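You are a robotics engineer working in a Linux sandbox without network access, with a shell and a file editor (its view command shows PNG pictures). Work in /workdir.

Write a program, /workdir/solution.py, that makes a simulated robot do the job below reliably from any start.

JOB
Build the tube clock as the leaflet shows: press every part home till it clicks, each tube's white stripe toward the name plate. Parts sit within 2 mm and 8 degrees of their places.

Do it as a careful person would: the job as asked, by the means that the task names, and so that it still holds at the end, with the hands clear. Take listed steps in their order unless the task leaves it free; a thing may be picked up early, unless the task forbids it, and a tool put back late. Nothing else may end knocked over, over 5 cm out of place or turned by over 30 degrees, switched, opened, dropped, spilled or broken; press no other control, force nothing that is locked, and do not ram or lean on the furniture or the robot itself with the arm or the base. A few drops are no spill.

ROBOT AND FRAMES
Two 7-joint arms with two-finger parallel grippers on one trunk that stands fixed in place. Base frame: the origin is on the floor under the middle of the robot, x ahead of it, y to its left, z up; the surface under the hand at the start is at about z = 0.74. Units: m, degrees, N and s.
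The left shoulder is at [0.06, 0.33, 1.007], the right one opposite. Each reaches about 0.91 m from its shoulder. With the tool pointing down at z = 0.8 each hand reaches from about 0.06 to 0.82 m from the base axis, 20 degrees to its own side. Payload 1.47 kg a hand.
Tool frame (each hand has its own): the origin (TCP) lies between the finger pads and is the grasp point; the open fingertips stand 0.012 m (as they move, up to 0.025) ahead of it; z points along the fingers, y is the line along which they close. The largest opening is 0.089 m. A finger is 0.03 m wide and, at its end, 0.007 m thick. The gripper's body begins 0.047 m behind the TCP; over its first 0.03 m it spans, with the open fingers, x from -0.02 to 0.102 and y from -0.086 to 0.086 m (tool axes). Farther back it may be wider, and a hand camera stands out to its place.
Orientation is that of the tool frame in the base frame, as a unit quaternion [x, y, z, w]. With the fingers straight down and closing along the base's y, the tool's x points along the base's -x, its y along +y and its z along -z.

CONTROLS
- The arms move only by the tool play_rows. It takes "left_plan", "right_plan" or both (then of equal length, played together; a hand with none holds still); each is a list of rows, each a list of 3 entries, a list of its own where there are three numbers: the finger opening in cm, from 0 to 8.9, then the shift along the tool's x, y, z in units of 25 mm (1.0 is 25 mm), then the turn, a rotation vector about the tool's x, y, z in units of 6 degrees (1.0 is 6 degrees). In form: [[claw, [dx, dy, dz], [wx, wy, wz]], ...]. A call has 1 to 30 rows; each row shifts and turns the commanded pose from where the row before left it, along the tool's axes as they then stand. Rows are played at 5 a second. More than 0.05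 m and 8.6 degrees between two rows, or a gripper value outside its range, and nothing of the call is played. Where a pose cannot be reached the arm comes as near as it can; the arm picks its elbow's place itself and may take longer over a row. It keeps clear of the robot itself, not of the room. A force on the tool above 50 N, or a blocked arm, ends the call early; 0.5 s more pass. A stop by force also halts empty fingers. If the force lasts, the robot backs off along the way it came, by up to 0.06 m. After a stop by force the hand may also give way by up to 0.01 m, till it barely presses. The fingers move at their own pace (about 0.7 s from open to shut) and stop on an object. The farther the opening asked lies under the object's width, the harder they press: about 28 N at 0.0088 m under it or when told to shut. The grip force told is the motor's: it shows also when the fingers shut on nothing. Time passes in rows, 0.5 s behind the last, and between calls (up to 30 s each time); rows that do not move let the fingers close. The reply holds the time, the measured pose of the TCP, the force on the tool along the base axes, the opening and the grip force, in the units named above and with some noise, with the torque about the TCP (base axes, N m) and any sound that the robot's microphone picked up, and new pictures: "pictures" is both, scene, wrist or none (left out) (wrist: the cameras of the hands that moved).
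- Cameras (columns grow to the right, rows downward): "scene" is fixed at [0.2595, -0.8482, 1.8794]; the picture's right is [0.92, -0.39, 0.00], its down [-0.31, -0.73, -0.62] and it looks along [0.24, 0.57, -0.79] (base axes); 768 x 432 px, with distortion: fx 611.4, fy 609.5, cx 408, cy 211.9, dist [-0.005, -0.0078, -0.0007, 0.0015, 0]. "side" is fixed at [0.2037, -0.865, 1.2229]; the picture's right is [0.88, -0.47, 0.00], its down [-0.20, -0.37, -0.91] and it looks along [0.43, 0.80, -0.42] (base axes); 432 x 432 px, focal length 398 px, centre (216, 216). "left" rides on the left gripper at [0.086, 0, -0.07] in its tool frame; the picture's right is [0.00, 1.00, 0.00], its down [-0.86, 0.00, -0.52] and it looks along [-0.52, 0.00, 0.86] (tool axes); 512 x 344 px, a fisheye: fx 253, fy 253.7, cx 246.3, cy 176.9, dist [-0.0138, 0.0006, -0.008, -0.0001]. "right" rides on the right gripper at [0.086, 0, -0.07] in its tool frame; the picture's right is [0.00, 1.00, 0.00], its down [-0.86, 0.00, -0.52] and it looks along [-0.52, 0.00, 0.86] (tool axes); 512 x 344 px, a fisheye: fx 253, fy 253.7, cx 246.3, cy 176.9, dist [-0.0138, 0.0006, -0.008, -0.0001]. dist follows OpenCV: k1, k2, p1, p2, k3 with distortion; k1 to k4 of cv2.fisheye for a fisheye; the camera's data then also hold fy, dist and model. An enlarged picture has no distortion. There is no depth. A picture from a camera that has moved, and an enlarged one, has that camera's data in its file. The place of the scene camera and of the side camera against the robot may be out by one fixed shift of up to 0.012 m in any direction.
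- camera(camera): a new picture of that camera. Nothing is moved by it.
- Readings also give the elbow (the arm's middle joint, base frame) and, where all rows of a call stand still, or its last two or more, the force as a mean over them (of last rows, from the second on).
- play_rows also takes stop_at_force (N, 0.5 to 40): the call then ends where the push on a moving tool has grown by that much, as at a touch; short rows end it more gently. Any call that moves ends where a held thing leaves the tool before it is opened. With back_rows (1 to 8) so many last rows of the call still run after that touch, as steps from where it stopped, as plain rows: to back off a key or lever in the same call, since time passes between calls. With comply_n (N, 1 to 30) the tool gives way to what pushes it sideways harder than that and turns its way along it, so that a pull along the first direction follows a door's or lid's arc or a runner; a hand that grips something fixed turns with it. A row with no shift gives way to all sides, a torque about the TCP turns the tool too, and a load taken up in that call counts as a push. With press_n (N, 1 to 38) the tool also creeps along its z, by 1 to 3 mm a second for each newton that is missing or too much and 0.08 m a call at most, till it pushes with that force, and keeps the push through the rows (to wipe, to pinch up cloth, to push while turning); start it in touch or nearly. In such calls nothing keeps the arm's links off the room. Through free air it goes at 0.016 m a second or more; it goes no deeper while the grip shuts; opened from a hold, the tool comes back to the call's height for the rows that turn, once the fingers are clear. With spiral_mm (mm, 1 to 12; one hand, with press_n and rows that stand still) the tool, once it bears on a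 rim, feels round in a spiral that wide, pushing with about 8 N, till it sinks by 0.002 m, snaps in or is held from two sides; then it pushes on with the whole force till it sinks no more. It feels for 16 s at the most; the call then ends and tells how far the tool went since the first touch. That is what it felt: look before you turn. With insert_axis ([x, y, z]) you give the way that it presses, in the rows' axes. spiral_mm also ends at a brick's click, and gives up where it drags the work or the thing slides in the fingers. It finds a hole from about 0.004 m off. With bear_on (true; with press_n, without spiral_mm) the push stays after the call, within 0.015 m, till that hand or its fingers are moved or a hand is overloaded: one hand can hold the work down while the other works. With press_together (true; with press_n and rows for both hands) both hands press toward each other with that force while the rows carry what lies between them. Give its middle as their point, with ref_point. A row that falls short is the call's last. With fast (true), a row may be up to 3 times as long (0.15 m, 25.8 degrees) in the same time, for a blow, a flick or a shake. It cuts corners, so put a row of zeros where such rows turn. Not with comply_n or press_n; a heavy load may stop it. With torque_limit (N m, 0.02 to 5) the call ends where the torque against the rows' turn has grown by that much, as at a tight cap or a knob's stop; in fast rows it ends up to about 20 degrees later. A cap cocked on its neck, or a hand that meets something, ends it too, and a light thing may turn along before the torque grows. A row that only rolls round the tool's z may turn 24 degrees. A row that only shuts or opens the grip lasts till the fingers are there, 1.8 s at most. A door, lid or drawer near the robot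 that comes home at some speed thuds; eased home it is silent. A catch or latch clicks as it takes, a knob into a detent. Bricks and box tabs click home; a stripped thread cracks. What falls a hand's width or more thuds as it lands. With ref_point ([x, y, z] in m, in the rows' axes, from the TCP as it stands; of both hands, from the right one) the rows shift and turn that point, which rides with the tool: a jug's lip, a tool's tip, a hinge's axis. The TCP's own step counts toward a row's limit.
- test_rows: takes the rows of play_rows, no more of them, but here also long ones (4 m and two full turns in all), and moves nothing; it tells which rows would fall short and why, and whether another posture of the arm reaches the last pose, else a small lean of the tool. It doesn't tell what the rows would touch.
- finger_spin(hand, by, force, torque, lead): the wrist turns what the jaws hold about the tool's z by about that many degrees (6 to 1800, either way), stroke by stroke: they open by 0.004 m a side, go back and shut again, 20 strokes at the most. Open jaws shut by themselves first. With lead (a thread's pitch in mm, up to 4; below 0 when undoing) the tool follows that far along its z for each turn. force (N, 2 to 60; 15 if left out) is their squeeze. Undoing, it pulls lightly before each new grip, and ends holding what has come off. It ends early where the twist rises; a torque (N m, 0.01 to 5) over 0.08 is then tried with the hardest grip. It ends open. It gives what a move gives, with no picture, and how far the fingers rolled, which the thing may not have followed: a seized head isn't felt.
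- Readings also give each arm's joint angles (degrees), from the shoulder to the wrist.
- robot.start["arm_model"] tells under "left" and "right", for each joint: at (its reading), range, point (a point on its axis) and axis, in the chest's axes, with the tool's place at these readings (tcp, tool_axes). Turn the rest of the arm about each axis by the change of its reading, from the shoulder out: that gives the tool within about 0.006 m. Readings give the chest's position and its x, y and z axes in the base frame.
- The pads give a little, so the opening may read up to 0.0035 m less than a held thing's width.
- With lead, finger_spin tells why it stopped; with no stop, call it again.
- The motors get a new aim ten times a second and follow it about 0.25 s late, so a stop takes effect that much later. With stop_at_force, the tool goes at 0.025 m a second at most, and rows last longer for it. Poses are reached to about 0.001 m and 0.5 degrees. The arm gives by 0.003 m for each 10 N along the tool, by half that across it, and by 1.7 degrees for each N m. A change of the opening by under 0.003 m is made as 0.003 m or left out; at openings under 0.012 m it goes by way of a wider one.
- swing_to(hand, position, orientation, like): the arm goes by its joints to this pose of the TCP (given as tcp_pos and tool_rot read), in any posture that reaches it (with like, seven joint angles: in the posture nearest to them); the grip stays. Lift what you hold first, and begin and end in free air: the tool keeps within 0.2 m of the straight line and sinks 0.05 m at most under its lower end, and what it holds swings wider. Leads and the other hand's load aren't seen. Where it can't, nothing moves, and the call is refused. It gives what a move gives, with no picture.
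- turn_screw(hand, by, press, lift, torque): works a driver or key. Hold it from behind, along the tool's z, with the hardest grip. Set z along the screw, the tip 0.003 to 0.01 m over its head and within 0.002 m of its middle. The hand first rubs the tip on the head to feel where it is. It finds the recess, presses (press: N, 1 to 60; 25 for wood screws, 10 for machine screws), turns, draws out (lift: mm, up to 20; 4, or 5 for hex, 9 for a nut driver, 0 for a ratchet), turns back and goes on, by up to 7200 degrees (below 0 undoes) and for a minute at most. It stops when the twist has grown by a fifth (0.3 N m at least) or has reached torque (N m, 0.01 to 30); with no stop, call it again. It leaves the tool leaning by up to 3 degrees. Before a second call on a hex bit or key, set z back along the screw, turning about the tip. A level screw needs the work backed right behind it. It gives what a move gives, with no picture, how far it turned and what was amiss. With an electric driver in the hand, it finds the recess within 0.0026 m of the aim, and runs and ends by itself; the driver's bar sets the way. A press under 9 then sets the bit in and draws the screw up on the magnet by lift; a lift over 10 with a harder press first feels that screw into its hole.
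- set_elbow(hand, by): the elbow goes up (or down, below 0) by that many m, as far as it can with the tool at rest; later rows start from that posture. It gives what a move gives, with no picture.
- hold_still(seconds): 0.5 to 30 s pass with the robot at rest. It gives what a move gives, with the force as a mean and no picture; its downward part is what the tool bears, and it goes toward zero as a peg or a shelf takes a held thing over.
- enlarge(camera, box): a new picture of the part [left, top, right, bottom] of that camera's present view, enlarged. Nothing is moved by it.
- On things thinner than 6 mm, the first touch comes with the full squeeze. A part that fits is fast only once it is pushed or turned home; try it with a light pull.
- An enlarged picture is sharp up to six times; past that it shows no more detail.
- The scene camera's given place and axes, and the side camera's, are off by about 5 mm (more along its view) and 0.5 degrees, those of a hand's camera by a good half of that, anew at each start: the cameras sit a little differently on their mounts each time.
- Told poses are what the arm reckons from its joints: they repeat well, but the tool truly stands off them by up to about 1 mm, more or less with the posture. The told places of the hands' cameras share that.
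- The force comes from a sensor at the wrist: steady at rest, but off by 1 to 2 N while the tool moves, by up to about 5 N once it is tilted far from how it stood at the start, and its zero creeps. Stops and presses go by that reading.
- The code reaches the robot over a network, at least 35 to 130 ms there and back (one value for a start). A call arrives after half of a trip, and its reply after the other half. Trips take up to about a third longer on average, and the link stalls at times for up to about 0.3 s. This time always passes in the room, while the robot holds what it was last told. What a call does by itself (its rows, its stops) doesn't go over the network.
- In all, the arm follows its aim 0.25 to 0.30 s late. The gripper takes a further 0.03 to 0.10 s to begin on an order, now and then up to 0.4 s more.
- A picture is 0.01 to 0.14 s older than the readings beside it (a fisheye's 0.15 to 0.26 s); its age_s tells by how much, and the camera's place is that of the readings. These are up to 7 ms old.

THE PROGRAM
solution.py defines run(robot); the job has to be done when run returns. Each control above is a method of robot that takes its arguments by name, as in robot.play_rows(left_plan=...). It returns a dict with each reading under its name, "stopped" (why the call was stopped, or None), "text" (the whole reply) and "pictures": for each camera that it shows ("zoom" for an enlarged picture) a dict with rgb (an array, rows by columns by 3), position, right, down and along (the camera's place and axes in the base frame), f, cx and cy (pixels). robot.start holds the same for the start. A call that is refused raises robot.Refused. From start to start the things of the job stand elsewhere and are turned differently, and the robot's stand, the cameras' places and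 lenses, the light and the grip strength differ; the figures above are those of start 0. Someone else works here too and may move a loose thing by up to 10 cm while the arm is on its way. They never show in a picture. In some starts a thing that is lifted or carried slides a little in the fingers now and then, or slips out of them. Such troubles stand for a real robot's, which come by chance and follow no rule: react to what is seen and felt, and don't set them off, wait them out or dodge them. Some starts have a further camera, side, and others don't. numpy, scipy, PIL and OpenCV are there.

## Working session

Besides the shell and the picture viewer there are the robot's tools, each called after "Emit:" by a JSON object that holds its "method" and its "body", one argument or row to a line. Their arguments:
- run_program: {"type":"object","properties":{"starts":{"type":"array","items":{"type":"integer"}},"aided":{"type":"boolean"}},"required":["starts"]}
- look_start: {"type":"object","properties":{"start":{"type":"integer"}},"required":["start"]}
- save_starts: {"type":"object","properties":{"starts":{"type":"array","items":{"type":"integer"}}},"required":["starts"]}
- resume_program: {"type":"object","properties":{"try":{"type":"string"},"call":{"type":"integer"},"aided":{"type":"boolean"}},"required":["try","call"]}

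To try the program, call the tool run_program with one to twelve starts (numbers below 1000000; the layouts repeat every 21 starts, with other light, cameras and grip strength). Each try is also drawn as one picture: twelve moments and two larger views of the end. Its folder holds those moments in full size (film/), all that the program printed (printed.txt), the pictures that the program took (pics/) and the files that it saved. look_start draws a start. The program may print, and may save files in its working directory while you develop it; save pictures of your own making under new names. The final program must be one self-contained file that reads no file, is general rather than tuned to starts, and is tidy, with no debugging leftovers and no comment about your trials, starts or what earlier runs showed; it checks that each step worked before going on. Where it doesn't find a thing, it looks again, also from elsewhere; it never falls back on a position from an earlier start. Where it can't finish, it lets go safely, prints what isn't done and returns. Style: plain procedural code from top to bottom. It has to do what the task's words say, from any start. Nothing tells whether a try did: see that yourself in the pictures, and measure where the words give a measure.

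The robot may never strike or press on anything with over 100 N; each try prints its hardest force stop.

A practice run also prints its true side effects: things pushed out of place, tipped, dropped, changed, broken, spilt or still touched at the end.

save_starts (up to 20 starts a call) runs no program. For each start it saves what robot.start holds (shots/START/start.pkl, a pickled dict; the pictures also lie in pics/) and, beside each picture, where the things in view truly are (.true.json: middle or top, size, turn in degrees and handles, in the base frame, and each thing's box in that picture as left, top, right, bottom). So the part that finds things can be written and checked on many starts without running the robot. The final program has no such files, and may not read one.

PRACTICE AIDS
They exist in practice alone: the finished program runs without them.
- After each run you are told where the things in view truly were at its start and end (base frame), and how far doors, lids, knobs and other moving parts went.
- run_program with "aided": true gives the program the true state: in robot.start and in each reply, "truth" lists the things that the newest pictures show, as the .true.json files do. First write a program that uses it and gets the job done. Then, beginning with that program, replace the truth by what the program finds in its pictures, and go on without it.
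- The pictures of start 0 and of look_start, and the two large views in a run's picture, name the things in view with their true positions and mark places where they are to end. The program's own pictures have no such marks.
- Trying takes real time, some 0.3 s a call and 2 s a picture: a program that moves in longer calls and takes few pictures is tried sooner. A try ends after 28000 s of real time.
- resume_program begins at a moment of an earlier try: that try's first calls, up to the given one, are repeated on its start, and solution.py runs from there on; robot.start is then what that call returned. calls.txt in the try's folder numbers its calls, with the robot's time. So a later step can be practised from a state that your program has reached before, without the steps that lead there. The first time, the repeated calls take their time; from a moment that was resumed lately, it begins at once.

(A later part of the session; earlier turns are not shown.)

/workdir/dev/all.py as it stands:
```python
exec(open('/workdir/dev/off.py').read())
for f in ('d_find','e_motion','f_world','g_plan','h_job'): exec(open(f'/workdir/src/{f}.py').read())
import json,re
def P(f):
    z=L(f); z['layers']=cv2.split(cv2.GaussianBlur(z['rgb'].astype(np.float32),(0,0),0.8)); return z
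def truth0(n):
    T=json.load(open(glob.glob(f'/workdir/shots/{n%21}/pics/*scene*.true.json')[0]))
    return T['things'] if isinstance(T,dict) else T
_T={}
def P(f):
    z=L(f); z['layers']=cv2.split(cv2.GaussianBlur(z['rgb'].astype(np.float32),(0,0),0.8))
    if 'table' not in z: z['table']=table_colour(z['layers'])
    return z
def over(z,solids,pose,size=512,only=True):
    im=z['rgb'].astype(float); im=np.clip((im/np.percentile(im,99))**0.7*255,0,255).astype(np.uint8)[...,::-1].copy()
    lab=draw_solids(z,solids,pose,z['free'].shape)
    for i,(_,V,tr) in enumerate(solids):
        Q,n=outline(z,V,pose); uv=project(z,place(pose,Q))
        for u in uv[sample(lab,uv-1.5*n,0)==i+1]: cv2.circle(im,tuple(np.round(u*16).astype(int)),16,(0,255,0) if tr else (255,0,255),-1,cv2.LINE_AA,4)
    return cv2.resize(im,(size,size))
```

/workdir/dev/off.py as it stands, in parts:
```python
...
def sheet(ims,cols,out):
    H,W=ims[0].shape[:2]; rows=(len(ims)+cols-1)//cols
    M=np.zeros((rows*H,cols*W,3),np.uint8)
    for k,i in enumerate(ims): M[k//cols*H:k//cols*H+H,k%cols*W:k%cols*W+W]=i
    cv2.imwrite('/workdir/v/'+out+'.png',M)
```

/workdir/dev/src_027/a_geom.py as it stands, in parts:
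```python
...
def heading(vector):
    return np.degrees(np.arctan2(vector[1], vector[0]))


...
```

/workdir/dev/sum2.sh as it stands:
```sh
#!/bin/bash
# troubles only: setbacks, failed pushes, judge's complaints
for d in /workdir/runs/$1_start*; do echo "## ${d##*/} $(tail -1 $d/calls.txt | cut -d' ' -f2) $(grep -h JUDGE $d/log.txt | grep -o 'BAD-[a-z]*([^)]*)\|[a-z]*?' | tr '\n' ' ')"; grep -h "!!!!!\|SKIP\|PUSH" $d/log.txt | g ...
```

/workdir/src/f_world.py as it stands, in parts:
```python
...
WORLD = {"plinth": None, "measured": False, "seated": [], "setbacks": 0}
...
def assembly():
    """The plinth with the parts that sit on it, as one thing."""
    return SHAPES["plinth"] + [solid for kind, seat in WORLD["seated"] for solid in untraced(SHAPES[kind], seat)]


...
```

Emit:
{"method": "run_program", "body": {
  "starts": [47,44,50,43,45,48,49,51,54,55,57,60],
  "aided": true
}}

```text
start 47: the program ran to its end; ended at 1139 s after 702 calls; force stops 0; side effects: none; picture: runs/029_start47/film.png
truly, at the start (base frame, m): clock plinth middle [0.496, 0.044, 0.76], turned -170.0 degrees; logic module middle [0.547, 0.269, 0.748], turned -43.0 degrees; timer module middle [0.531, 0.355, 0.748], turned 49.0 degrees; power module middle [0.593, 0.198, 0.75], turned -80.0 degrees; buzzer module middle [0.768, 0.322, 0.749], turned 102.0 degrees; smoked hood middle [0.483, -0.315, 0.753], turned -120.0 degrees; brass knob middle [0.764, 0.188, 0.748], turned -55.0 degrees; brass knob middle [0.666, 0.162, 0.748], turned -160.0 degrees; dot lamp middle [0.668, 0.062, 0.762], turned -58.0 degrees; dot lamp middle [0.796, -0.338, 0.762], turned 123.0 degrees; glow tube middle [0.723, 0.068, 0.771], turned 124.0 degrees; glow tube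 middle [0.425, 0.222, 0.771], turned -137.0 degrees; glow tube middle [0.764, 0.271, 0.771], turned 21.0 degrees; glow tube middle [0.392, -0.126, 0.771], turned 142.0 degrees; glow tube middle [0.737, -0.175, 0.771], turned -168.0 degrees; glow tube middle [0.625, -0.121, 0.771], turned -111.0 degrees
truly, at the end (base frame, m): clock plinth middle [0.496, 0.044, 0.76], turned -170.0 degrees; logic module middle [0.553, 0.028, 0.772], turned -171.0 degrees; timer module middle [0.51, 0.02, 0.772], turned -170.0 degrees; power module middle [0.47, 0.013, 0.773], turned -170.0 degrees; buzzer module middle [0.435, 0.007, 0.772], turned -169.0 degrees; smoked hood middle [0.5, 0.018, 0.777], turned 10.0 degrees; brass knob middle [0.394, 0.0, 0.777], turned 173.0 degrees; brass knob middle [0.606, 0.037, 0.777], turned 110.0 degrees; dot lamp middle [0.533, 0.078, 0.786], turned -11.0 degrees; dot lamp middle [0.449, 0.063, 0.786], turned -160.0 degrees; glow tube middle [0.561, 0.083, 0.795], turned -168.0 degrees; glow tube middle [0.506, 0.073, 0.795], turned -170.0 degrees; glow tube middle [0.421, 0.058, 0.795], turned -171.0 degrees; glow tube middle [0.59, 0.088, 0.795], turned -170.0 degrees; glow tube middle [0.476, 0.068, 0.795], turned -169.0 degrees; glow tube middle [0.391, 0.053, 0.795], turned -170.0 degrees
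Setback: the fingers did not get the timer
The clock is built.

start 44: the program ran to its end; ended at 1023 s after 658 calls; force stops 0; side effects: none; picture: runs/029_start44/film.png
truly, at the start (base frame, m): clock plinth middle [0.589, 0.02, 0.76], turned -90.0 degrees; logic module middle [0.74, 0.01, 0.748], turned -53.0 degrees; timer module middle [0.698, 0.17, 0.748], turned -158.0 degrees; power module middle [0.791, 0.119, 0.75], turned -92.0 degrees; buzzer module middle [0.748, 0.231, 0.749], turned -156.0 degrees; smoked hood middle [0.485, -0.424, 0.753], turned -164.0 degrees; brass knob middle [0.617, 0.222, 0.748], turned 59.0 degrees; brass knob middle [0.747, 0.159, 0.748], turned 86.0 degrees; dot lamp middle [0.453, 0.217, 0.762], turned -75.0 degrees; dot lamp middle [0.698, -0.081, 0.762], turned 13.0 degrees; glow tube middle [0.635, 0.43, 0.771], turned 142.0 degrees; glow tube middle [0.715, 0.097, 0.771], turned -167.0 degrees; glow tube middle [0.473, -0.015, 0.771], turned -140.0 degrees; glow tube middle [0.76, -0.263, 0.771], turned -102.0 degrees; glow tube middle [0.741, -0.142, 0.771], turned -52.0 degrees; glow tube middle [0.579, -0.18, 0.771], turned 101.0 degrees
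truly, at the end (base frame, m): clock plinth middle [0.588, 0.019, 0.76], turned -90.0 degrees; logic module middle [0.614, 0.073, 0.772], turned -90.0 degrees; timer module middle [0.614, 0.03, 0.772], turned -90.0 degrees; power module middle [0.614, -0.011, 0.773], turned -91.0 degrees; buzzer module middle [0.614, -0.046, 0.772], turned -90.0 degrees; smoked hood middle [0.614, 0.019, 0.777], turned 90.0 degrees; brass knob middle [0.614, 0.127, 0.777], turned -32.0 degrees; brass knob middle [0.614, -0.089, 0.777], turned -12.0 degrees; dot lamp middle [0.561, -0.024, 0.786], turned -154.0 degrees; dot lamp middle [0.561, 0.062, 0.786], turned 116.0 degrees; glow tube middle [0.561, 0.12, 0.795], turned -90.0 degrees; glow tube middle [0.561, 0.034, 0.795], turned -90.0 degrees; glow tube middle [0.561, -0.082, 0.795], turned -90.0 degrees; glow tube middle [0.561, -0.052, 0.795], turned -91.0 degrees; glow tube middle [0.561, 0.004, 0.795], turned -89.0 degrees; glow tube middle [0.561, 0.09, 0.795], turned -90.0 degrees
The clock is built.

start 50: the program ran to its end; ended at 1087 s after 669 calls; force stops 0; side effects: none; picture: runs/029_start50/film.png
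truly, at the start (base frame, m): clock plinth middle [0.624, 0.019, 0.76], turned -90.0 degrees; logic module middle [0.742, 0.296, 0.748], turned 32.0 degrees; timer module middle [0.661, 0.523, 0.748], turned -53.0 degrees; power module middle [0.443, 0.027, 0.75], turned 141.0 degrees; buzzer module middle [0.525, 0.372, 0.749], turned -140.0 degrees; smoked hood middle [0.534, -0.379, 0.753], turned -146.0 degrees; brass knob middle [0.537, 0.217, 0.748], turned 169.0 degrees; brass knob middle [0.722, 0.137, 0.748], turned -81.0 degrees; dot lamp middle [0.702, 0.179, 0.762], turned 28.0 degrees; dot lamp middle [0.427, -0.226, 0.762], turned -144.0 degrees; glow tube middle [0.747, -0.072, 0.771], turned 115.0 degrees; glow tube middle [0.595, 0.213, 0.771], turned -150.0 degrees; glow tube middle [0.744, 0.418, 0.771], turned -78.0 degrees; glow tube middle [0.844, -0.254, 0.771], turned 124.0 degrees; glow tube middle [0.503, -0.102, 0.771], turned 101.0 degrees; glow tube middle [0.621, -0.17, 0.771], turned 3.0 degrees
truly, at the end (base frame, m): clock plinth middle [0.624, 0.019, 0.76], turned -90.0 degrees; logic module middle [0.65, 0.073, 0.772], turned -90.0 degrees; timer module middle [0.65, 0.029, 0.772], turned -89.0 degrees; power module middle [0.65, -0.011, 0.773], turned -90.0 degrees; buzzer module middle [0.65, -0.047, 0.772], turned -90.0 degrees; smoked hood middle [0.65, 0.019, 0.777], turned 90.0 degrees; brass knob middle [0.651, -0.089, 0.777], turned 91.0 degrees; brass knob middle [0.65, 0.127, 0.777], turned 43.0 degrees; dot lamp middle [0.597, 0.062, 0.786], turned -62.0 degrees; dot lamp middle [0.597, -0.024, 0.786], turned -71.0 degrees; glow tube middle [0.597, 0.004, 0.795], turned -90.0 degrees; glow tube middle [0.597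, 0.12, 0.795], turned -90.0 degrees; glow tube middle [0.597, 0.09, 0.795], turned -92.0 degrees; glow tube middle [0.598, -0.082, 0.795], turned -90.0 degrees; glow tube middle [0.597, -0.052, 0.795], turned -89.0 degrees; glow tube middle [0.597, 0.034, 0.795], turned -90.0 degrees
The clock is built.

start 43: the program ran to its end; ended at 1294 s after 805 calls; force stops 0; side effects: none; picture: runs/029_start43/film.png
truly, at the start (base frame, m): clock plinth middle [0.589, 0.07, 0.76], turned -90.0 degrees; logic module middle [0.433, 0.082, 0.748], turned -71.0 degrees; timer module middle [0.733, 0.32, 0.748], turned 169.0 degrees; power module middle [0.457, 0.366, 0.75], turned -165.0 degrees; buzzer module middle [0.714, 0.003, 0.749], turned -158.0 degrees; smoked hood middle [0.441, -0.257, 0.753], turned 139.0 degrees; brass knob middle [0.556, -0.101, 0.748], turned 19.0 degrees; brass knob middle [0.693, 0.152, 0.748], turned -120.0 degrees; dot lamp middle [0.59, 0.362, 0.762], turned -50.0 degrees; dot lamp middle [0.716, 0.045, 0.762], turned -144.0 degrees; glow tube middle [0.519, 0.54, 0.771], turned -16.0 degrees; glow tube middle [0.595, 0.458, 0.771], turned -106.0 degrees; glow tube middle [0.513, 0.607, 0.771], turned 57.0 degrees; glow tube middle [0.69, -0.071, 0.771], turned 138.0 degrees; glow tube middle [0.577, -0.255, 0.771], turned 72.0 degrees; glow tube middle [0.456, 0.007, 0.771], turned 159.0 degrees
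truly, at the end (base frame, m): clock plinth middle [0.583, 0.073, 0.76], turned -88.0 degrees; logic module middle [0.607, 0.128, 0.772], turned -89.0 degrees; timer module middle [0.609, 0.083, 0.772], turned -87.0 degrees; power module middle [0.61, 0.043, 0.773], turned -89.0 degrees; buzzer module middle [0.611, 0.007, 0.772], turned -88.0 degrees; smoked hood middle [0.609, 0.073, 0.777], turned -88.0 degrees; brass knob middle [0.612, -0.035, 0.777], turned 42.0 degrees; brass knob middle [0.606, 0.181, 0.777], turned 159.0 degrees; dot lamp middle [0.557, 0.029, 0.786], turned -168.0 degrees; dot lamp middle [0.555, 0.115, 0.786], turned 116.0 degrees; glow tube middle [0.558, 0.001, 0.795], turned -88.0 degrees; glow tube middle [0.553, 0.173, 0.795], turned -89.0 degrees; glow tube middle [0.559, -0.029, 0.795], turned -91.0 degrees; glow tube middle [0.554, 0.143, 0.795], turned -86.0 degrees; glow tube middle [0.557, 0.057, 0.795], turned -88.0 degrees; glow tube middle [0.556, 0.087, 0.795], turned -89.0 degrees
Setback: the timer has slid too far in the fingers to be pressed
Setback: the fingers did not get the power
The clock is built.

start 45: the program ran to its end; ended at 1117 s after 711 calls; force stops 0; side effects: none; picture: runs/029_start45/film.png
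truly, at the start (base frame, m): clock plinth middle [0.464, 0.061, 0.76], turned -125.0 degrees; logic module middle [0.623, 0.422, 0.748], turned 106.0 degrees; timer module middle [0.474, 0.383, 0.748], turned 118.0 degrees; power module middle [0.443, 0.269, 0.75], turned -169.0 degrees; buzzer module middle [0.488, 0.329, 0.749], turned -84.0 degrees; smoked hood middle [0.505, -0.244, 0.753], turned 151.0 degrees; brass knob middle [0.801, 0.314, 0.748], turned -5.0 degrees; brass knob middle [0.663, -0.11, 0.748], turned 58.0 degrees; dot lamp middle [0.722, -0.016, 0.762], turned 143.0 degrees; dot lamp middle [0.6, -0.338, 0.762], turned -160.0 degrees; glow tube middle [0.673, 0.144, 0.771], turned -161.0 degrees; glow tube middle [0.735, 0.295, 0.771], turned -27.0 degrees; glow tube middle [0.59, 0.287, 0.771], turned -48.0 degrees; glow tube middle [0.65, 0.03, 0.771], turned 125.0 degrees; glow tube middle [0.656, -0.025, 0.771], turned 108.0 degrees; glow tube middle [0.77, -0.254, 0.771], turned 24.0 degrees
truly, at the end (base frame, m): clock plinth middle [0.462, 0.061, 0.76], turned -125.0 degrees; logic module middle [0.515, 0.091, 0.772], turned -125.0 degrees; timer module middle [0.489, 0.054, 0.772], turned -125.0 degrees; power module middle [0.467, 0.022, 0.773], turned -125.0 degrees; buzzer module middle [0.446, -0.008, 0.773], turned -126.0 degrees; smoked hood middle [0.484, 0.046, 0.777], turned 55.0 degrees; brass knob middle [0.422, -0.042, 0.777], turned -103.0 degrees; brass knob middle [0.546, 0.135, 0.777], turned 65.0 degrees; dot lamp middle [0.465, 0.112, 0.786], turned -118.0 degrees; dot lamp middle [0.416, 0.041, 0.786], turned 101.0 degrees; glow tube middle [0.481, 0.135, 0.795], turned -125.0 degrees; glow tube middle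 [0.449, 0.089, 0.795], turned -125.0 degrees; glow tube middle [0.382, -0.006, 0.795], turned -125.0 degrees; glow tube middle [0.432, 0.064, 0.795], turned -125.0 degrees; glow tube middle [0.498, 0.159, 0.795], turned -126.0 degrees; glow tube middle [0.4, 0.018, 0.795], turned -126.0 degrees
Setback: the timer slipped
The clock is built.

start 48: the program ran to its end; ended at 1413 s after 884 calls; force stops 0; side effects: none; picture: runs/029_start48/film.png
truly, at the start (base frame, m): clock plinth middle [0.547, 0.084, 0.76], turned -81.0 degrees; logic module middle [0.714, 0.057, 0.748], turned 57.0 degrees; timer module middle [0.41, 0.168, 0.748], turned -139.0 degrees; power module middle [0.632, 0.551, 0.75], turned 4.0 degrees; buzzer module middle [0.519, 0.315, 0.749], turned -142.0 degrees; smoked hood middle [0.517, -0.201, 0.753], turned -152.0 degrees; brass knob middle [0.708, -0.005, 0.748], turned 97.0 degrees; brass knob middle [0.807, -0.226, 0.748], turned -85.0 degrees; dot lamp middle [0.41, 0.285, 0.762], turned -70.0 degrees; dot lamp middle [0.679, 0.137, 0.762], turned -170.0 degrees; glow tube middle [0.805, 0.329, 0.771], turned -59.0 degrees; glow tube middle [0.629, 0.481, 0.771], turned 1.0 degrees; glow tube middle [0.756, 0.225, 0.771], turned 104.0 degrees; glow tube middle [0.485, -0.095, 0.771], turned -92.0 degrees; glow tube middle [0.763, -0.199, 0.771], turned 44.0 degrees; glow tube middle [0.682, -0.075, 0.771], turned 76.0 degrees
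truly, at the end (base frame, m): clock plinth middle [0.544, 0.084, 0.76], turned -81.0 degrees; logic module middle [0.562, 0.141, 0.772], turned -81.0 degrees; timer module middle [0.569, 0.098, 0.772], turned -81.0 degrees; power module middle [0.575, 0.058, 0.773], turned -81.0 degrees; buzzer module middle [0.58, 0.023, 0.772], turned -81.0 degrees; smoked hood middle [0.57, 0.088, 0.777], turned 99.0 degrees; brass knob middle [0.554, 0.194, 0.777], turned -96.0 degrees; brass knob middle [0.587, -0.019, 0.777], turned -145.0 degrees; dot lamp middle [0.524, 0.037, 0.786], turned -163.0 degrees; dot lamp middle [0.511, 0.122, 0.786], turned 112.0 degrees; glow tube middle [0.529, 0.009, 0.795], turned -82.0 degrees; glow tube middle [0.507, 0.15, 0.795], turned -81.0 degrees; glow tube middle [0.533, -0.02, 0.795], turned -81.0 degrees; glow tube middle [0.502, 0.179, 0.795], turned -82.0 degrees; glow tube middle [0.515, 0.094, 0.795], turned -83.0 degrees; glow tube middle [0.52, 0.065, 0.795], turned -81.0 degrees
Setback: the hood did not click in
Setback: there is no way to take the lamp
The clock is built.

start 49: the program ran to its end; ended at 1148 s after 733 calls; force stops 0; side effects: none; picture: runs/029_start49/film.png
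truly, at the start (base frame, m): clock plinth middle [0.46, -0.014, 0.76], turned 15.0 degrees; logic module middle [0.462, 0.22, 0.748], turned 63.0 degrees; timer module middle [0.783, 0.263, 0.748], turned -90.0 degrees; power module middle [0.43, -0.14, 0.75], turned 141.0 degrees; buzzer module middle [0.607, 0.33, 0.749], turned 46.0 degrees; smoked hood middle [0.708, -0.528, 0.753], turned -16.0 degrees; brass knob middle [0.791, 0.124, 0.748], turned 94.0 degrees; brass knob middle [0.762, 0.043, 0.748], turned 110.0 degrees; dot lamp middle [0.47, 0.287, 0.762], turned -165.0 degrees; dot lamp middle [0.675, -0.215, 0.762], turned 52.0 degrees; glow tube middle [0.525, 0.164, 0.771], turned -65.0 degrees; glow tube middle [0.691, -0.018, 0.771], turned 61.0 degrees; glow tube middle [0.779, 0.347, 0.771], turned 65.0 degrees; glow tube middle [0.475, -0.236, 0.771], turned 94.0 degrees; glow tube middle [0.597, -0.166, 0.771], turned 32.0 degrees; glow tube middle [0.554, -0.413, 0.771], turned 13.0 degrees
truly, at the end (base frame, m): clock plinth middle [0.458, -0.015, 0.76], turned 15.0 degrees; logic module middle [0.399, -0.003, 0.772], turned 15.0 degrees; timer module middle [0.442, 0.008, 0.772], turned 15.0 degrees; power module middle [0.48, 0.018, 0.773], turned 15.0 degrees; buzzer module middle [0.515, 0.028, 0.772], turned 15.0 degrees; smoked hood middle [0.452, 0.011, 0.777], turned -165.0 degrees; brass knob middle [0.556, 0.038, 0.777], turned 89.0 degrees; brass knob middle [0.347, -0.017, 0.777], turned -56.0 degrees; dot lamp middle [0.424, -0.052, 0.786], turned -142.0 degrees; dot lamp middle [0.507, -0.03, 0.786], turned 107.0 degrees; glow tube middle [0.534, -0.022, 0.795], turned 18.0 degrees; glow tube middle [0.368, -0.067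, 0.795], turned 14.0 degrees; glow tube middle [0.451, -0.045, 0.795], turned 16.0 degrees; glow tube middle [0.563, -0.015, 0.795], turned 15.0 degrees; glow tube middle [0.397, -0.059, 0.795], turned 15.0 degrees; glow tube middle [0.48, -0.037, 0.795], turned 15.0 degrees
Setback: the fingers did not get the timer
The clock is built.

start 51: the program ran to its end; ended at 479 s after 358 calls; force stops 0; side effects: none; picture: runs/029_start51/film.png
truly, at the start (base frame, m): clock plinth middle [0.517, 0.03, 0.76], turned 157.0 degrees; logic module middle [0.64, 0.455, 0.748], turned -3.0 degrees; timer module middle [0.714, 0.514, 0.748], turned -159.0 degrees; power module middle [0.506, 0.176, 0.75], turned 13.0 degrees; buzzer module middle [0.579, 0.472, 0.749], turned 11.0 degrees; smoked hood middle [0.456, -0.188, 0.753], turned 1.0 degrees; brass knob middle [0.695, 0.134, 0.748], turned -56.0 degrees; brass knob middle [0.794, -0.243, 0.748], turned -126.0 degrees; dot lamp middle [0.674, 0.238, 0.762], turned 21.0 degrees; dot lamp middle [0.727, -0.001, 0.762], turned -179.0 degrees; glow tube middle [0.55, 0.559, 0.771], turned -175.0 degrees; glow tube middle [0.626, 0.34, 0.771], turned 102.0 degrees; glow tube middle [0.609, 0.213, 0.771], turned 48.0 degrees; glow tube middle [0.77, -0.036, 0.771], turned 164.0 degrees; glow tube middle [0.569, -0.113, 0.771], turned 127.0 degrees; glow tube middle [0.654, -0.242, 0.771], turned 10.0 degrees
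truly, at the end (base frame, m): clock plinth middle [0.517, 0.03, 0.76], turned 157.0 degrees; logic module middle [0.64, 0.455, 0.748], turned -3.0 degrees; timer module middle [0.714, 0.514, 0.748], turned -159.0 degrees; power module middle [0.506, 0.176, 0.75], turned 13.0 degrees; buzzer module middle [0.579, 0.472, 0.749], turned 11.0 degrees; smoked hood middle [0.456, -0.188, 0.753], turned 1.0 degrees; brass knob middle [0.695, 0.134, 0.748], turned -56.0 degrees; brass knob middle [0.794, -0.243, 0.748], turned -126.0 degrees; dot lamp middle [0.674, 0.238, 0.762], turned 21.0 degrees; dot lamp middle [0.727, -0.001, 0.762], turned -179.0 degrees; glow tube middle [0.55, 0.559, 0.771], turned -175.0 degrees; glow tube middle [0.626, 0.34, 0.771], turned 102.0 degrees; glow tube middle [0.609, 0.213, 0.771], turned 48.0 degrees; glow tube middle [0.77, -0.036, 0.771], turned 164.0 degrees; glow tube middle [0.569, -0.113, 0.771], turned 127.0 degrees; glow tube middle [0.654, -0.242, 0.771], turned 10.0 degrees
Setback: the plinth could not be measured
Setback: the plinth could not be measured
Setback: the plinth could not be measured
Setback: the plinth could not be measured
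Setback: the plinth could not be measured
Setback: the plinth could not be measured
Setback: the plinth could not be measured
Setback: the plinth could not be measured
Not done: timer, logic, buzzer, power, hood, knob, knob, lamp, lamp, tube, tube, tube, tube, tube, tube

start 54: the program ran to its end; ended at 1380 s after 822 calls; force stops 0; side effects: none; picture: runs/029_start54/film.png
truly, at the start (base frame, m): clock plinth middle [0.53, -0.056, 0.76], turned -85.0 degrees; logic module middle [0.739, -0.067, 0.748], turned -45.0 degrees; timer module middle [0.585, 0.328, 0.748], turned -174.0 degrees; power module middle [0.418, 0.126, 0.75], turned -154.0 degrees; buzzer module middle [0.558, 0.279, 0.749], turned 160.0 degrees; smoked hood middle [0.506, -0.411, 0.753], turned 170.0 degrees; brass knob middle [0.56, -0.316, 0.748], turned -178.0 degrees; brass knob middle [0.732, 0.116, 0.748], turned 116.0 degrees; dot lamp middle [0.553, 0.423, 0.762], turned 133.0 degrees; dot lamp middle [0.439, -0.306, 0.762], turned 44.0 degrees; glow tube middle [0.863, 0.34, 0.771], turned -134.0 degrees; glow tube middle [0.509, 0.163, 0.771], turned 77.0 degrees; glow tube middle [0.827, 0.199, 0.771], turned 118.0 degrees; glow tube middle [0.749, -0.393, 0.771], turned -29.0 degrees; glow tube middle [0.674, 0.042, 0.771], turned 75.0 degrees; glow tube middle [0.659, -0.436, 0.771], turned 123.0 degrees
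truly, at the end (base frame, m): clock plinth middle [0.529, -0.057, 0.76], turned -85.0 degrees; logic module middle [0.55, -0.001, 0.772], turned -85.0 degrees; timer module middle [0.554, -0.044, 0.772], turned -85.0 degrees; power module middle [0.557, -0.084, 0.773], turned -85.0 degrees; buzzer module middle [0.56, -0.12, 0.772], turned -84.0 degrees; smoked hood middle [0.555, -0.054, 0.777], turned -85.0 degrees; brass knob middle [0.564, -0.162, 0.777], turned 124.0 degrees; brass knob middle [0.545, 0.053, 0.777], turned -149.0 degrees; dot lamp middle [0.498, -0.016, 0.786], turned 72.0 degrees; dot lamp middle [0.506, -0.102, 0.786], turned -25.0 degrees; glow tube middle [0.508, -0.13, 0.795], turned -85.0 degrees; glow tube middle [0.511, -0.16, 0.795], turned -84.0 degrees; glow tube middle [0.493, 0.041, 0.795], turned -85.0 degrees; glow tube middle [0.496, 0.012, 0.795], turned -85.0 degrees; glow tube middle [0.503, -0.074, 0.795], turned -84.0 degrees; glow tube middle [0.5, -0.044, 0.795], turned -85.0 degrees
Setback: the buzzer slipped
Setback: the knob slipped
The clock is built.

start 55: the program ran to its end; ended at 937 s after 619 calls; force stops 0; side effects: none; picture: runs/029_start55/film.png
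truly, at the start (base frame, m): clock plinth middle [0.448, 0.057, 0.76], turned -61.0 degrees; logic module middle [0.477, 0.373, 0.748], turned 68.0 degrees; timer module middle [0.511, 0.524, 0.748], turned 7.0 degrees; power module middle [0.746, 0.419, 0.75], turned -27.0 degrees; buzzer module middle [0.732, 0.142, 0.749], turned -10.0 degrees; smoked hood middle [0.583, -0.205, 0.753], turned -79.0 degrees; brass knob middle [0.751, -0.259, 0.748], turned -160.0 degrees; brass knob middle [0.455, 0.238, 0.748], turned 168.0 degrees; dot lamp middle [0.747, 0.184, 0.762], turned -128.0 degrees; dot lamp middle [0.462, -0.266, 0.762], turned 106.0 degrees; glow tube middle [0.633, 0.193, 0.771], turned -82.0 degrees; glow tube middle [0.638, 0.498, 0.771], turned -72.0 degrees; glow tube middle [0.683, 0.162, 0.771], turned 36.0 degrees; glow tube middle [0.76, -0.051, 0.771], turned -34.0 degrees; glow tube middle [0.592, 0.186, 0.771], turned -4.0 degrees; glow tube middle [0.516, -0.118, 0.771], turned 59.0 degrees
truly, at the end (base frame, m): clock plinth middle [0.447, 0.056, 0.76], turned -61.0 degrees; logic module middle [0.444, 0.116, 0.772], turned -62.0 degrees; timer module middle [0.465, 0.078, 0.772], turned -61.0 degrees; power module middle [0.484, 0.043, 0.773], turned -62.0 degrees; buzzer module middle [0.501, 0.011, 0.772], turned -61.0 degrees; smoked hood middle [0.47, 0.069, 0.777], turned 118.0 degrees; brass knob middle [0.418, 0.164, 0.777], turned -91.0 degrees; brass knob middle [0.521, -0.026, 0.777], turned 32.0 degrees; dot lamp middle [0.403, 0.081, 0.786], turned 61.0 degrees; dot lamp middle [0.444, 0.006, 0.786], turned 58.0 degrees; glow tube middle [0.375, 0.132, 0.795], turned -60.0 degrees; glow tube middle [0.43, 0.03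, 0.795], turned -65.0 degrees; glow tube middle [0.416, 0.057, 0.795], turned -62.0 degrees; glow tube middle [0.471, -0.045, 0.795], turned -61.0 degrees; glow tube middle [0.389, 0.106, 0.795], turned -61.0 degrees; glow tube middle [0.457, -0.019, 0.795], turned -63.0 degrees
The clock is built.

start 57: the program ran to its end; ended at 1254 s after 765 calls; force stops 0; side effects: none; picture: runs/029_start57/film.png
truly, at the start (base frame, m): clock plinth middle [0.455, -0.088, 0.76], turned -178.0 degrees; logic module middle [0.72, -0.033, 0.748], turned 10.0 degrees; timer module middle [0.517, 0.024, 0.748], turned -36.0 degrees; power module middle [0.448, 0.121, 0.75], turned -178.0 degrees; buzzer module middle [0.763, 0.331, 0.749], turned 131.0 degrees; smoked hood middle [0.442, -0.348, 0.753], turned -36.0 degrees; brass knob middle [0.835, -0.317, 0.748], turned 32.0 degrees; brass knob middle [0.652, -0.075, 0.748], turned -2.0 degrees; dot lamp middle [0.686, 0.222, 0.745], turned 78.0 degrees; dot lamp middle [0.724, -0.279, 0.762], turned 163.0 degrees; glow tube middle [0.465, 0.274, 0.771], turned -163.0 degrees; glow tube middle [0.509, 0.411, 0.771], turned -34.0 degrees; glow tube middle [0.694, 0.069, 0.771], turned 140.0 degrees; glow tube middle [0.809, -0.395, 0.771], turned -8.0 degrees; glow tube middle [0.624, -0.212, 0.771], turned -51.0 degrees; glow tube middle [0.543, -0.213, 0.771], turned 170.0 degrees
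truly, at the end (base frame, m): clock plinth middle [0.453, -0.089, 0.76], turned -178.0 degrees; logic module middle [0.508, -0.113, 0.772], turned -178.0 degrees; timer module middle [0.464, -0.114, 0.772], turned -178.0 degrees; power module middle [0.424, -0.116, 0.773], turned -177.0 degrees; buzzer module middle [0.388, -0.117, 0.772], turned -178.0 degrees; smoked hood middle [0.454, -0.115, 0.777], turned -178.0 degrees; brass knob middle [0.346, -0.118, 0.777], turned -168.0 degrees; brass knob middle [0.562, -0.111, 0.777], turned -30.0 degrees; dot lamp middle [0.495, -0.06, 0.786], turned 39.0 degrees; dot lamp middle [0.409, -0.063, 0.786], turned -99.0 degrees; glow tube middle [0.437, -0.062, 0.795], turned -178.0 degrees; glow tube middle [0.352, -0.065, 0.795], turned -178.0 degrees; glow tube middle [0.553, -0.058, 0.795], turned -178.0 degrees; glow tube middle [0.382, -0.064, 0.795], turned -178.0 degrees; glow tube middle [0.523, -0.059, 0.795], turned -176.0 degrees; glow tube middle [0.467, -0.061, 0.795], turned -178.0 degrees
Setback: the fingers did not get the logic
The clock is built.

start 60: the program ran to its end; ended at 1202 s after 740 calls; force stops 0; side effects: none; picture: runs/029_start60/film.png
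truly, at the start (base frame, m): clock plinth middle [0.513, -0.033, 0.76], turned 74.0 degrees; logic module middle [0.547, 0.351, 0.748], turned 15.0 degrees; timer module middle [0.585, 0.177, 0.748], turned 133.0 degrees; power module middle [0.663, -0.062, 0.75], turned 101.0 degrees; buzzer module middle [0.539, 0.215, 0.749], turned 91.0 degrees; smoked hood middle [0.496, -0.419, 0.753], turned 84.0 degrees; brass knob middle [0.729, 0.315, 0.748], turned -5.0 degrees; brass knob middle [0.62, -0.221, 0.748], turned 153.0 degrees; dot lamp middle [0.767, 0.157, 0.762], turned -63.0 degrees; dot lamp middle [0.67, -0.414, 0.764], turned 14.0 degrees; glow tube middle [0.633, 0.397, 0.771], turned -107.0 degrees; glow tube middle [0.43, 0.202, 0.771], turned 1.0 degrees; glow tube middle [0.639, 0.033, 0.771], turned 69.0 degrees; glow tube middle [0.751, -0.328, 0.771], turned 175.0 degrees; glow tube middle [0.703, 0.023, 0.771], turned 24.0 degrees; glow tube middle [0.716, -0.173, 0.771], turned -40.0 degrees
truly, at the end (base frame, m): clock plinth middle [0.511, -0.034, 0.76], turned 74.0 degrees; logic module middle [0.471, -0.078, 0.772], turned 74.0 degrees; timer module middle [0.483, -0.036, 0.772], turned 74.0 degrees; power module middle [0.494, 0.002, 0.773], turned 74.0 degrees; buzzer module middle [0.504, 0.037, 0.772], turned 74.0 degrees; smoked hood middle [0.486, -0.026, 0.777], turned 74.0 degrees; brass knob middle [0.457, -0.13, 0.777], turned 66.0 degrees; brass knob middle [0.515, 0.077, 0.777], turned 15.0 degrees; dot lamp middle [0.549, 0.001, 0.786], turned -97.0 degrees; dot lamp middle [0.525, -0.082, 0.786], turned -171.0 degrees; glow tube middle [0.51, -0.138, 0.795], turned 74.0 degrees; glow tube middle [0.564, 0.056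, 0.795], turned 74.0 degrees; glow tube middle [0.533, -0.055, 0.795], turned 77.0 degrees; glow tube middle [0.541, -0.026, 0.795], turned 74.0 degrees; glow tube middle [0.556, 0.027, 0.795], turned 74.0 degrees; glow tube middle [0.518, -0.109, 0.795], turned 75.0 degrees
Setback: the logic has slid too far in the fingers to be pressed
The clock is built.
```

```bash
cd /workdir; dev/sum2.sh 029 | head -50; sed -E 's/ +/ /g' runs/029_start51/log.txt | head -16 | cut -c1-150; cat > dev/y2.py <<'E'
exec(open('/workdir/dev/all.py').read())
ims=[]
for f in sorted(glob.glob('runs/029_start51/*_calibr_*.pkl'))[:6]:
    z=P(f); WORLD['plinth']=z['plinth']; WORLD['seated']=z['seated']
    print(f[-16:],z['plinth'][:3,3]*1000,heading(z['plinth'][:3,0]),z['table'])
    ims.append(over(z,assembly(),z['plinth']))
sheet(ims,3,'a')
E
python3 dev/y2.py
```

```text
## 029_start43 1293.5 
 162.5 PUSH timer l 8:5.6 16:3.5 w16:2.0 20:2.0 26:1.7 32:1.2 2:1.3
 170.7 !!!!! Setback('the timer has slid too far in the fingers to be pressed')
 325.9 PUSH timer l 8:5.8 16:4.5 w16:2.1 20:2.2 26:1.9 32:1.4 2:1.6
 351.7 PUSH timer l 8:5.3 16:5.1 w16:3.2 20:3.2 26:3.1 32:2.9 2:3.0
 513.4 !!!!! Setback('the fingers did not get the power')
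## 029_start44 1022.9 
## 029_start45 1117.2 
 125.2 !!!!! Setback('the timer slipped')
## 029_start47 1139.3 
 120.8 !!!!! Setback('the fingers did not get the timer')
## 029_start48 1412.8 
 399.0 PUSH hood r 8:4.6 w9:3.1 20:2.6 26:2.3 32:2.1 2:1.7
 419.0 PUSH hood r 8:-0.1 20:-0.3 26:-0.3 32:-0.4 2:-0.6
 439.4 PUSH hood r 8:-0.7 20:-0.8 26:-0.8 32:-1.1 2:-1.7
 444.3 !!!!! Setback('the hood did not click in')
 701.1 !!!!! Setback('there is no way to take the lamp')
## 029_start49 1148.0 
 120.4 !!!!! Setback('the fingers did not get the timer')
 505.2 PUSH hood r 8:4.7 w9:4.5 w9:4.2 20:4.1 26:3.8 32:3.6 2:3.1
## 029_start50 1087.2 
## 029_start51 479.0 BAD-ti(18,-549,-24,44) BAD-lo(107,-466,-24,-160) BAD-bu(50,-458,-24,-146) BAD-po(37,-157,-24,-144) BAD-ho(-29,198,-24,24) BAD-kn(-15,-192,-30,0) BAD-kn(-231,-192,-30,0) BAD-la(-162,-28,-24,0) BAD-la(-248,-28,-24,0) BAD-tu(-3,137,-24,-30) BAD-tu(-33,137,-24,-30) BAD-tu(-89,137,-24,-30) BAD-tu(-28,-178,-24,-109) BAD-tu(-84,-178,-24,-109) BAD-tu(-114,-178,-24,-109) 
 57.5 !!!!! in survey Setback('the plinth could not be measured')
 115.2 !!!!! in survey Setback('the plinth could not be measured')
 177.5 !!!!! in survey Setback('the plinth could not be measured')
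 238.3 !!!!! in survey Setback('the plinth could not be measured')
 295.9 !!!!! in survey Setback('the plinth could not be measured')
 353.5 !!!!! in survey Setback('the plinth could not be measured')
 414.8 !!!!! in survey Setback('the plinth could not be measured')
 473.7 !!!!! in survey Setback('the plinth could not be measured')
## 029_start54 1380.0 
 247.8 !!!!! Setback('the buzzer slipped')
 474.3 PUSH buzzer l 8:6.1 16:5.8 w16:5.6 w16:5.1 2:5.6
 696.2 !!!!! Setback('the knob slipped')
## 029_start55 937.1 
## 029_start57 1254.3 
 186.7 !!!!! Setback('the fingers did not get the logic')
## 029_start60 1201.5 
 188.8 !!!!! Setback('the logic has slid too far in the fingers to be pressed')
 489.5 PUSH power r 8:6.0 16:5.8 w16:5.6 w16:5.5 2:5.4
 37.0 search plinth 0.45(0.519,0.032) 0.41(0.516,0.030)
 57.5 match 1.01 #11 [516.5 26.67 740. ] yaw 157 tilt 0
 57.5 match 0.70 #11 [519.83 31.67 740. ] yaw 158 tilt 0
 57.5 match 0.00 #11 [533.17 25. 740. ] yaw 156 tilt 0
 57.5 fit 0.13 #11 [-1.15 1.91 0. -0. -0. -0.77] [-1.4 -0.6 2.02 -0.02 -0.07 0.02]
 57.5 fit 0.13 #11 [ 0.03 -0.28 0. 0. -0. -0.03] [-0.22 -0.43 -0.09 -0.09 -0.03 0.01]
 57.5 !!!!! in survey Setback('the plinth could not be measured')
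 94.8 search plinth 0.45(0.519,0.032) 0.42(0.516,0.031)
 115.2 match 0.90 #22 [514.83 26.67 740. ] yaw 157 tilt 0
 115.2 match 0.81 #22 [520.67 31.67 740. ] yaw 157 tilt 0
 115.2 match -0.02 #22 [534.83 23.33 740. ] yaw 158 tilt 0
 115.2 fit 0.13 #22 [ 0.07 3.38 0. -0. 0. -0.49] [-0.93 -0.36 2.17 0.08 -0.03 -0.1 ]
 115.2 fit 0.12 #22 [ 0.28 -0.45 0. -0. 0. 0.01] [-0.97 -0.54 3.43 -0.08 -0.04 -0.01]
 115.2 !!!!! in survey Setback('the plinth could not be measured')
 156.3 search plinth 0.40(0.519,0.035) 0.35(0.517,0.032)
 177.5 match 0.76 #33 [513.67 27.5 740. ] yaw 157 tilt 0
/009_calibr_.pkl [519.    31.67 740.  ] 158.5 [101.18 135.04 162.96]
/010_calibr_.pkl [519.    31.67 740.  ] 158.5 [ 99.7  132.79 160.45]
/011_calibr_.pkl [519.    31.67 740.  ] 158.5 [108.66 145.09 174.6 ]
/020_calibr_.pkl [519.    31.67 740.  ] 158.5 [ 99.13 132.4  159.28]
/021_calibr_.pkl [519.    31.67 740.  ] 158.5 [107.2  142.54 171.92]
/022_calibr_.pkl [519.    31.67 740.  ] 158.5 [101.86 136.35 164.29]
```

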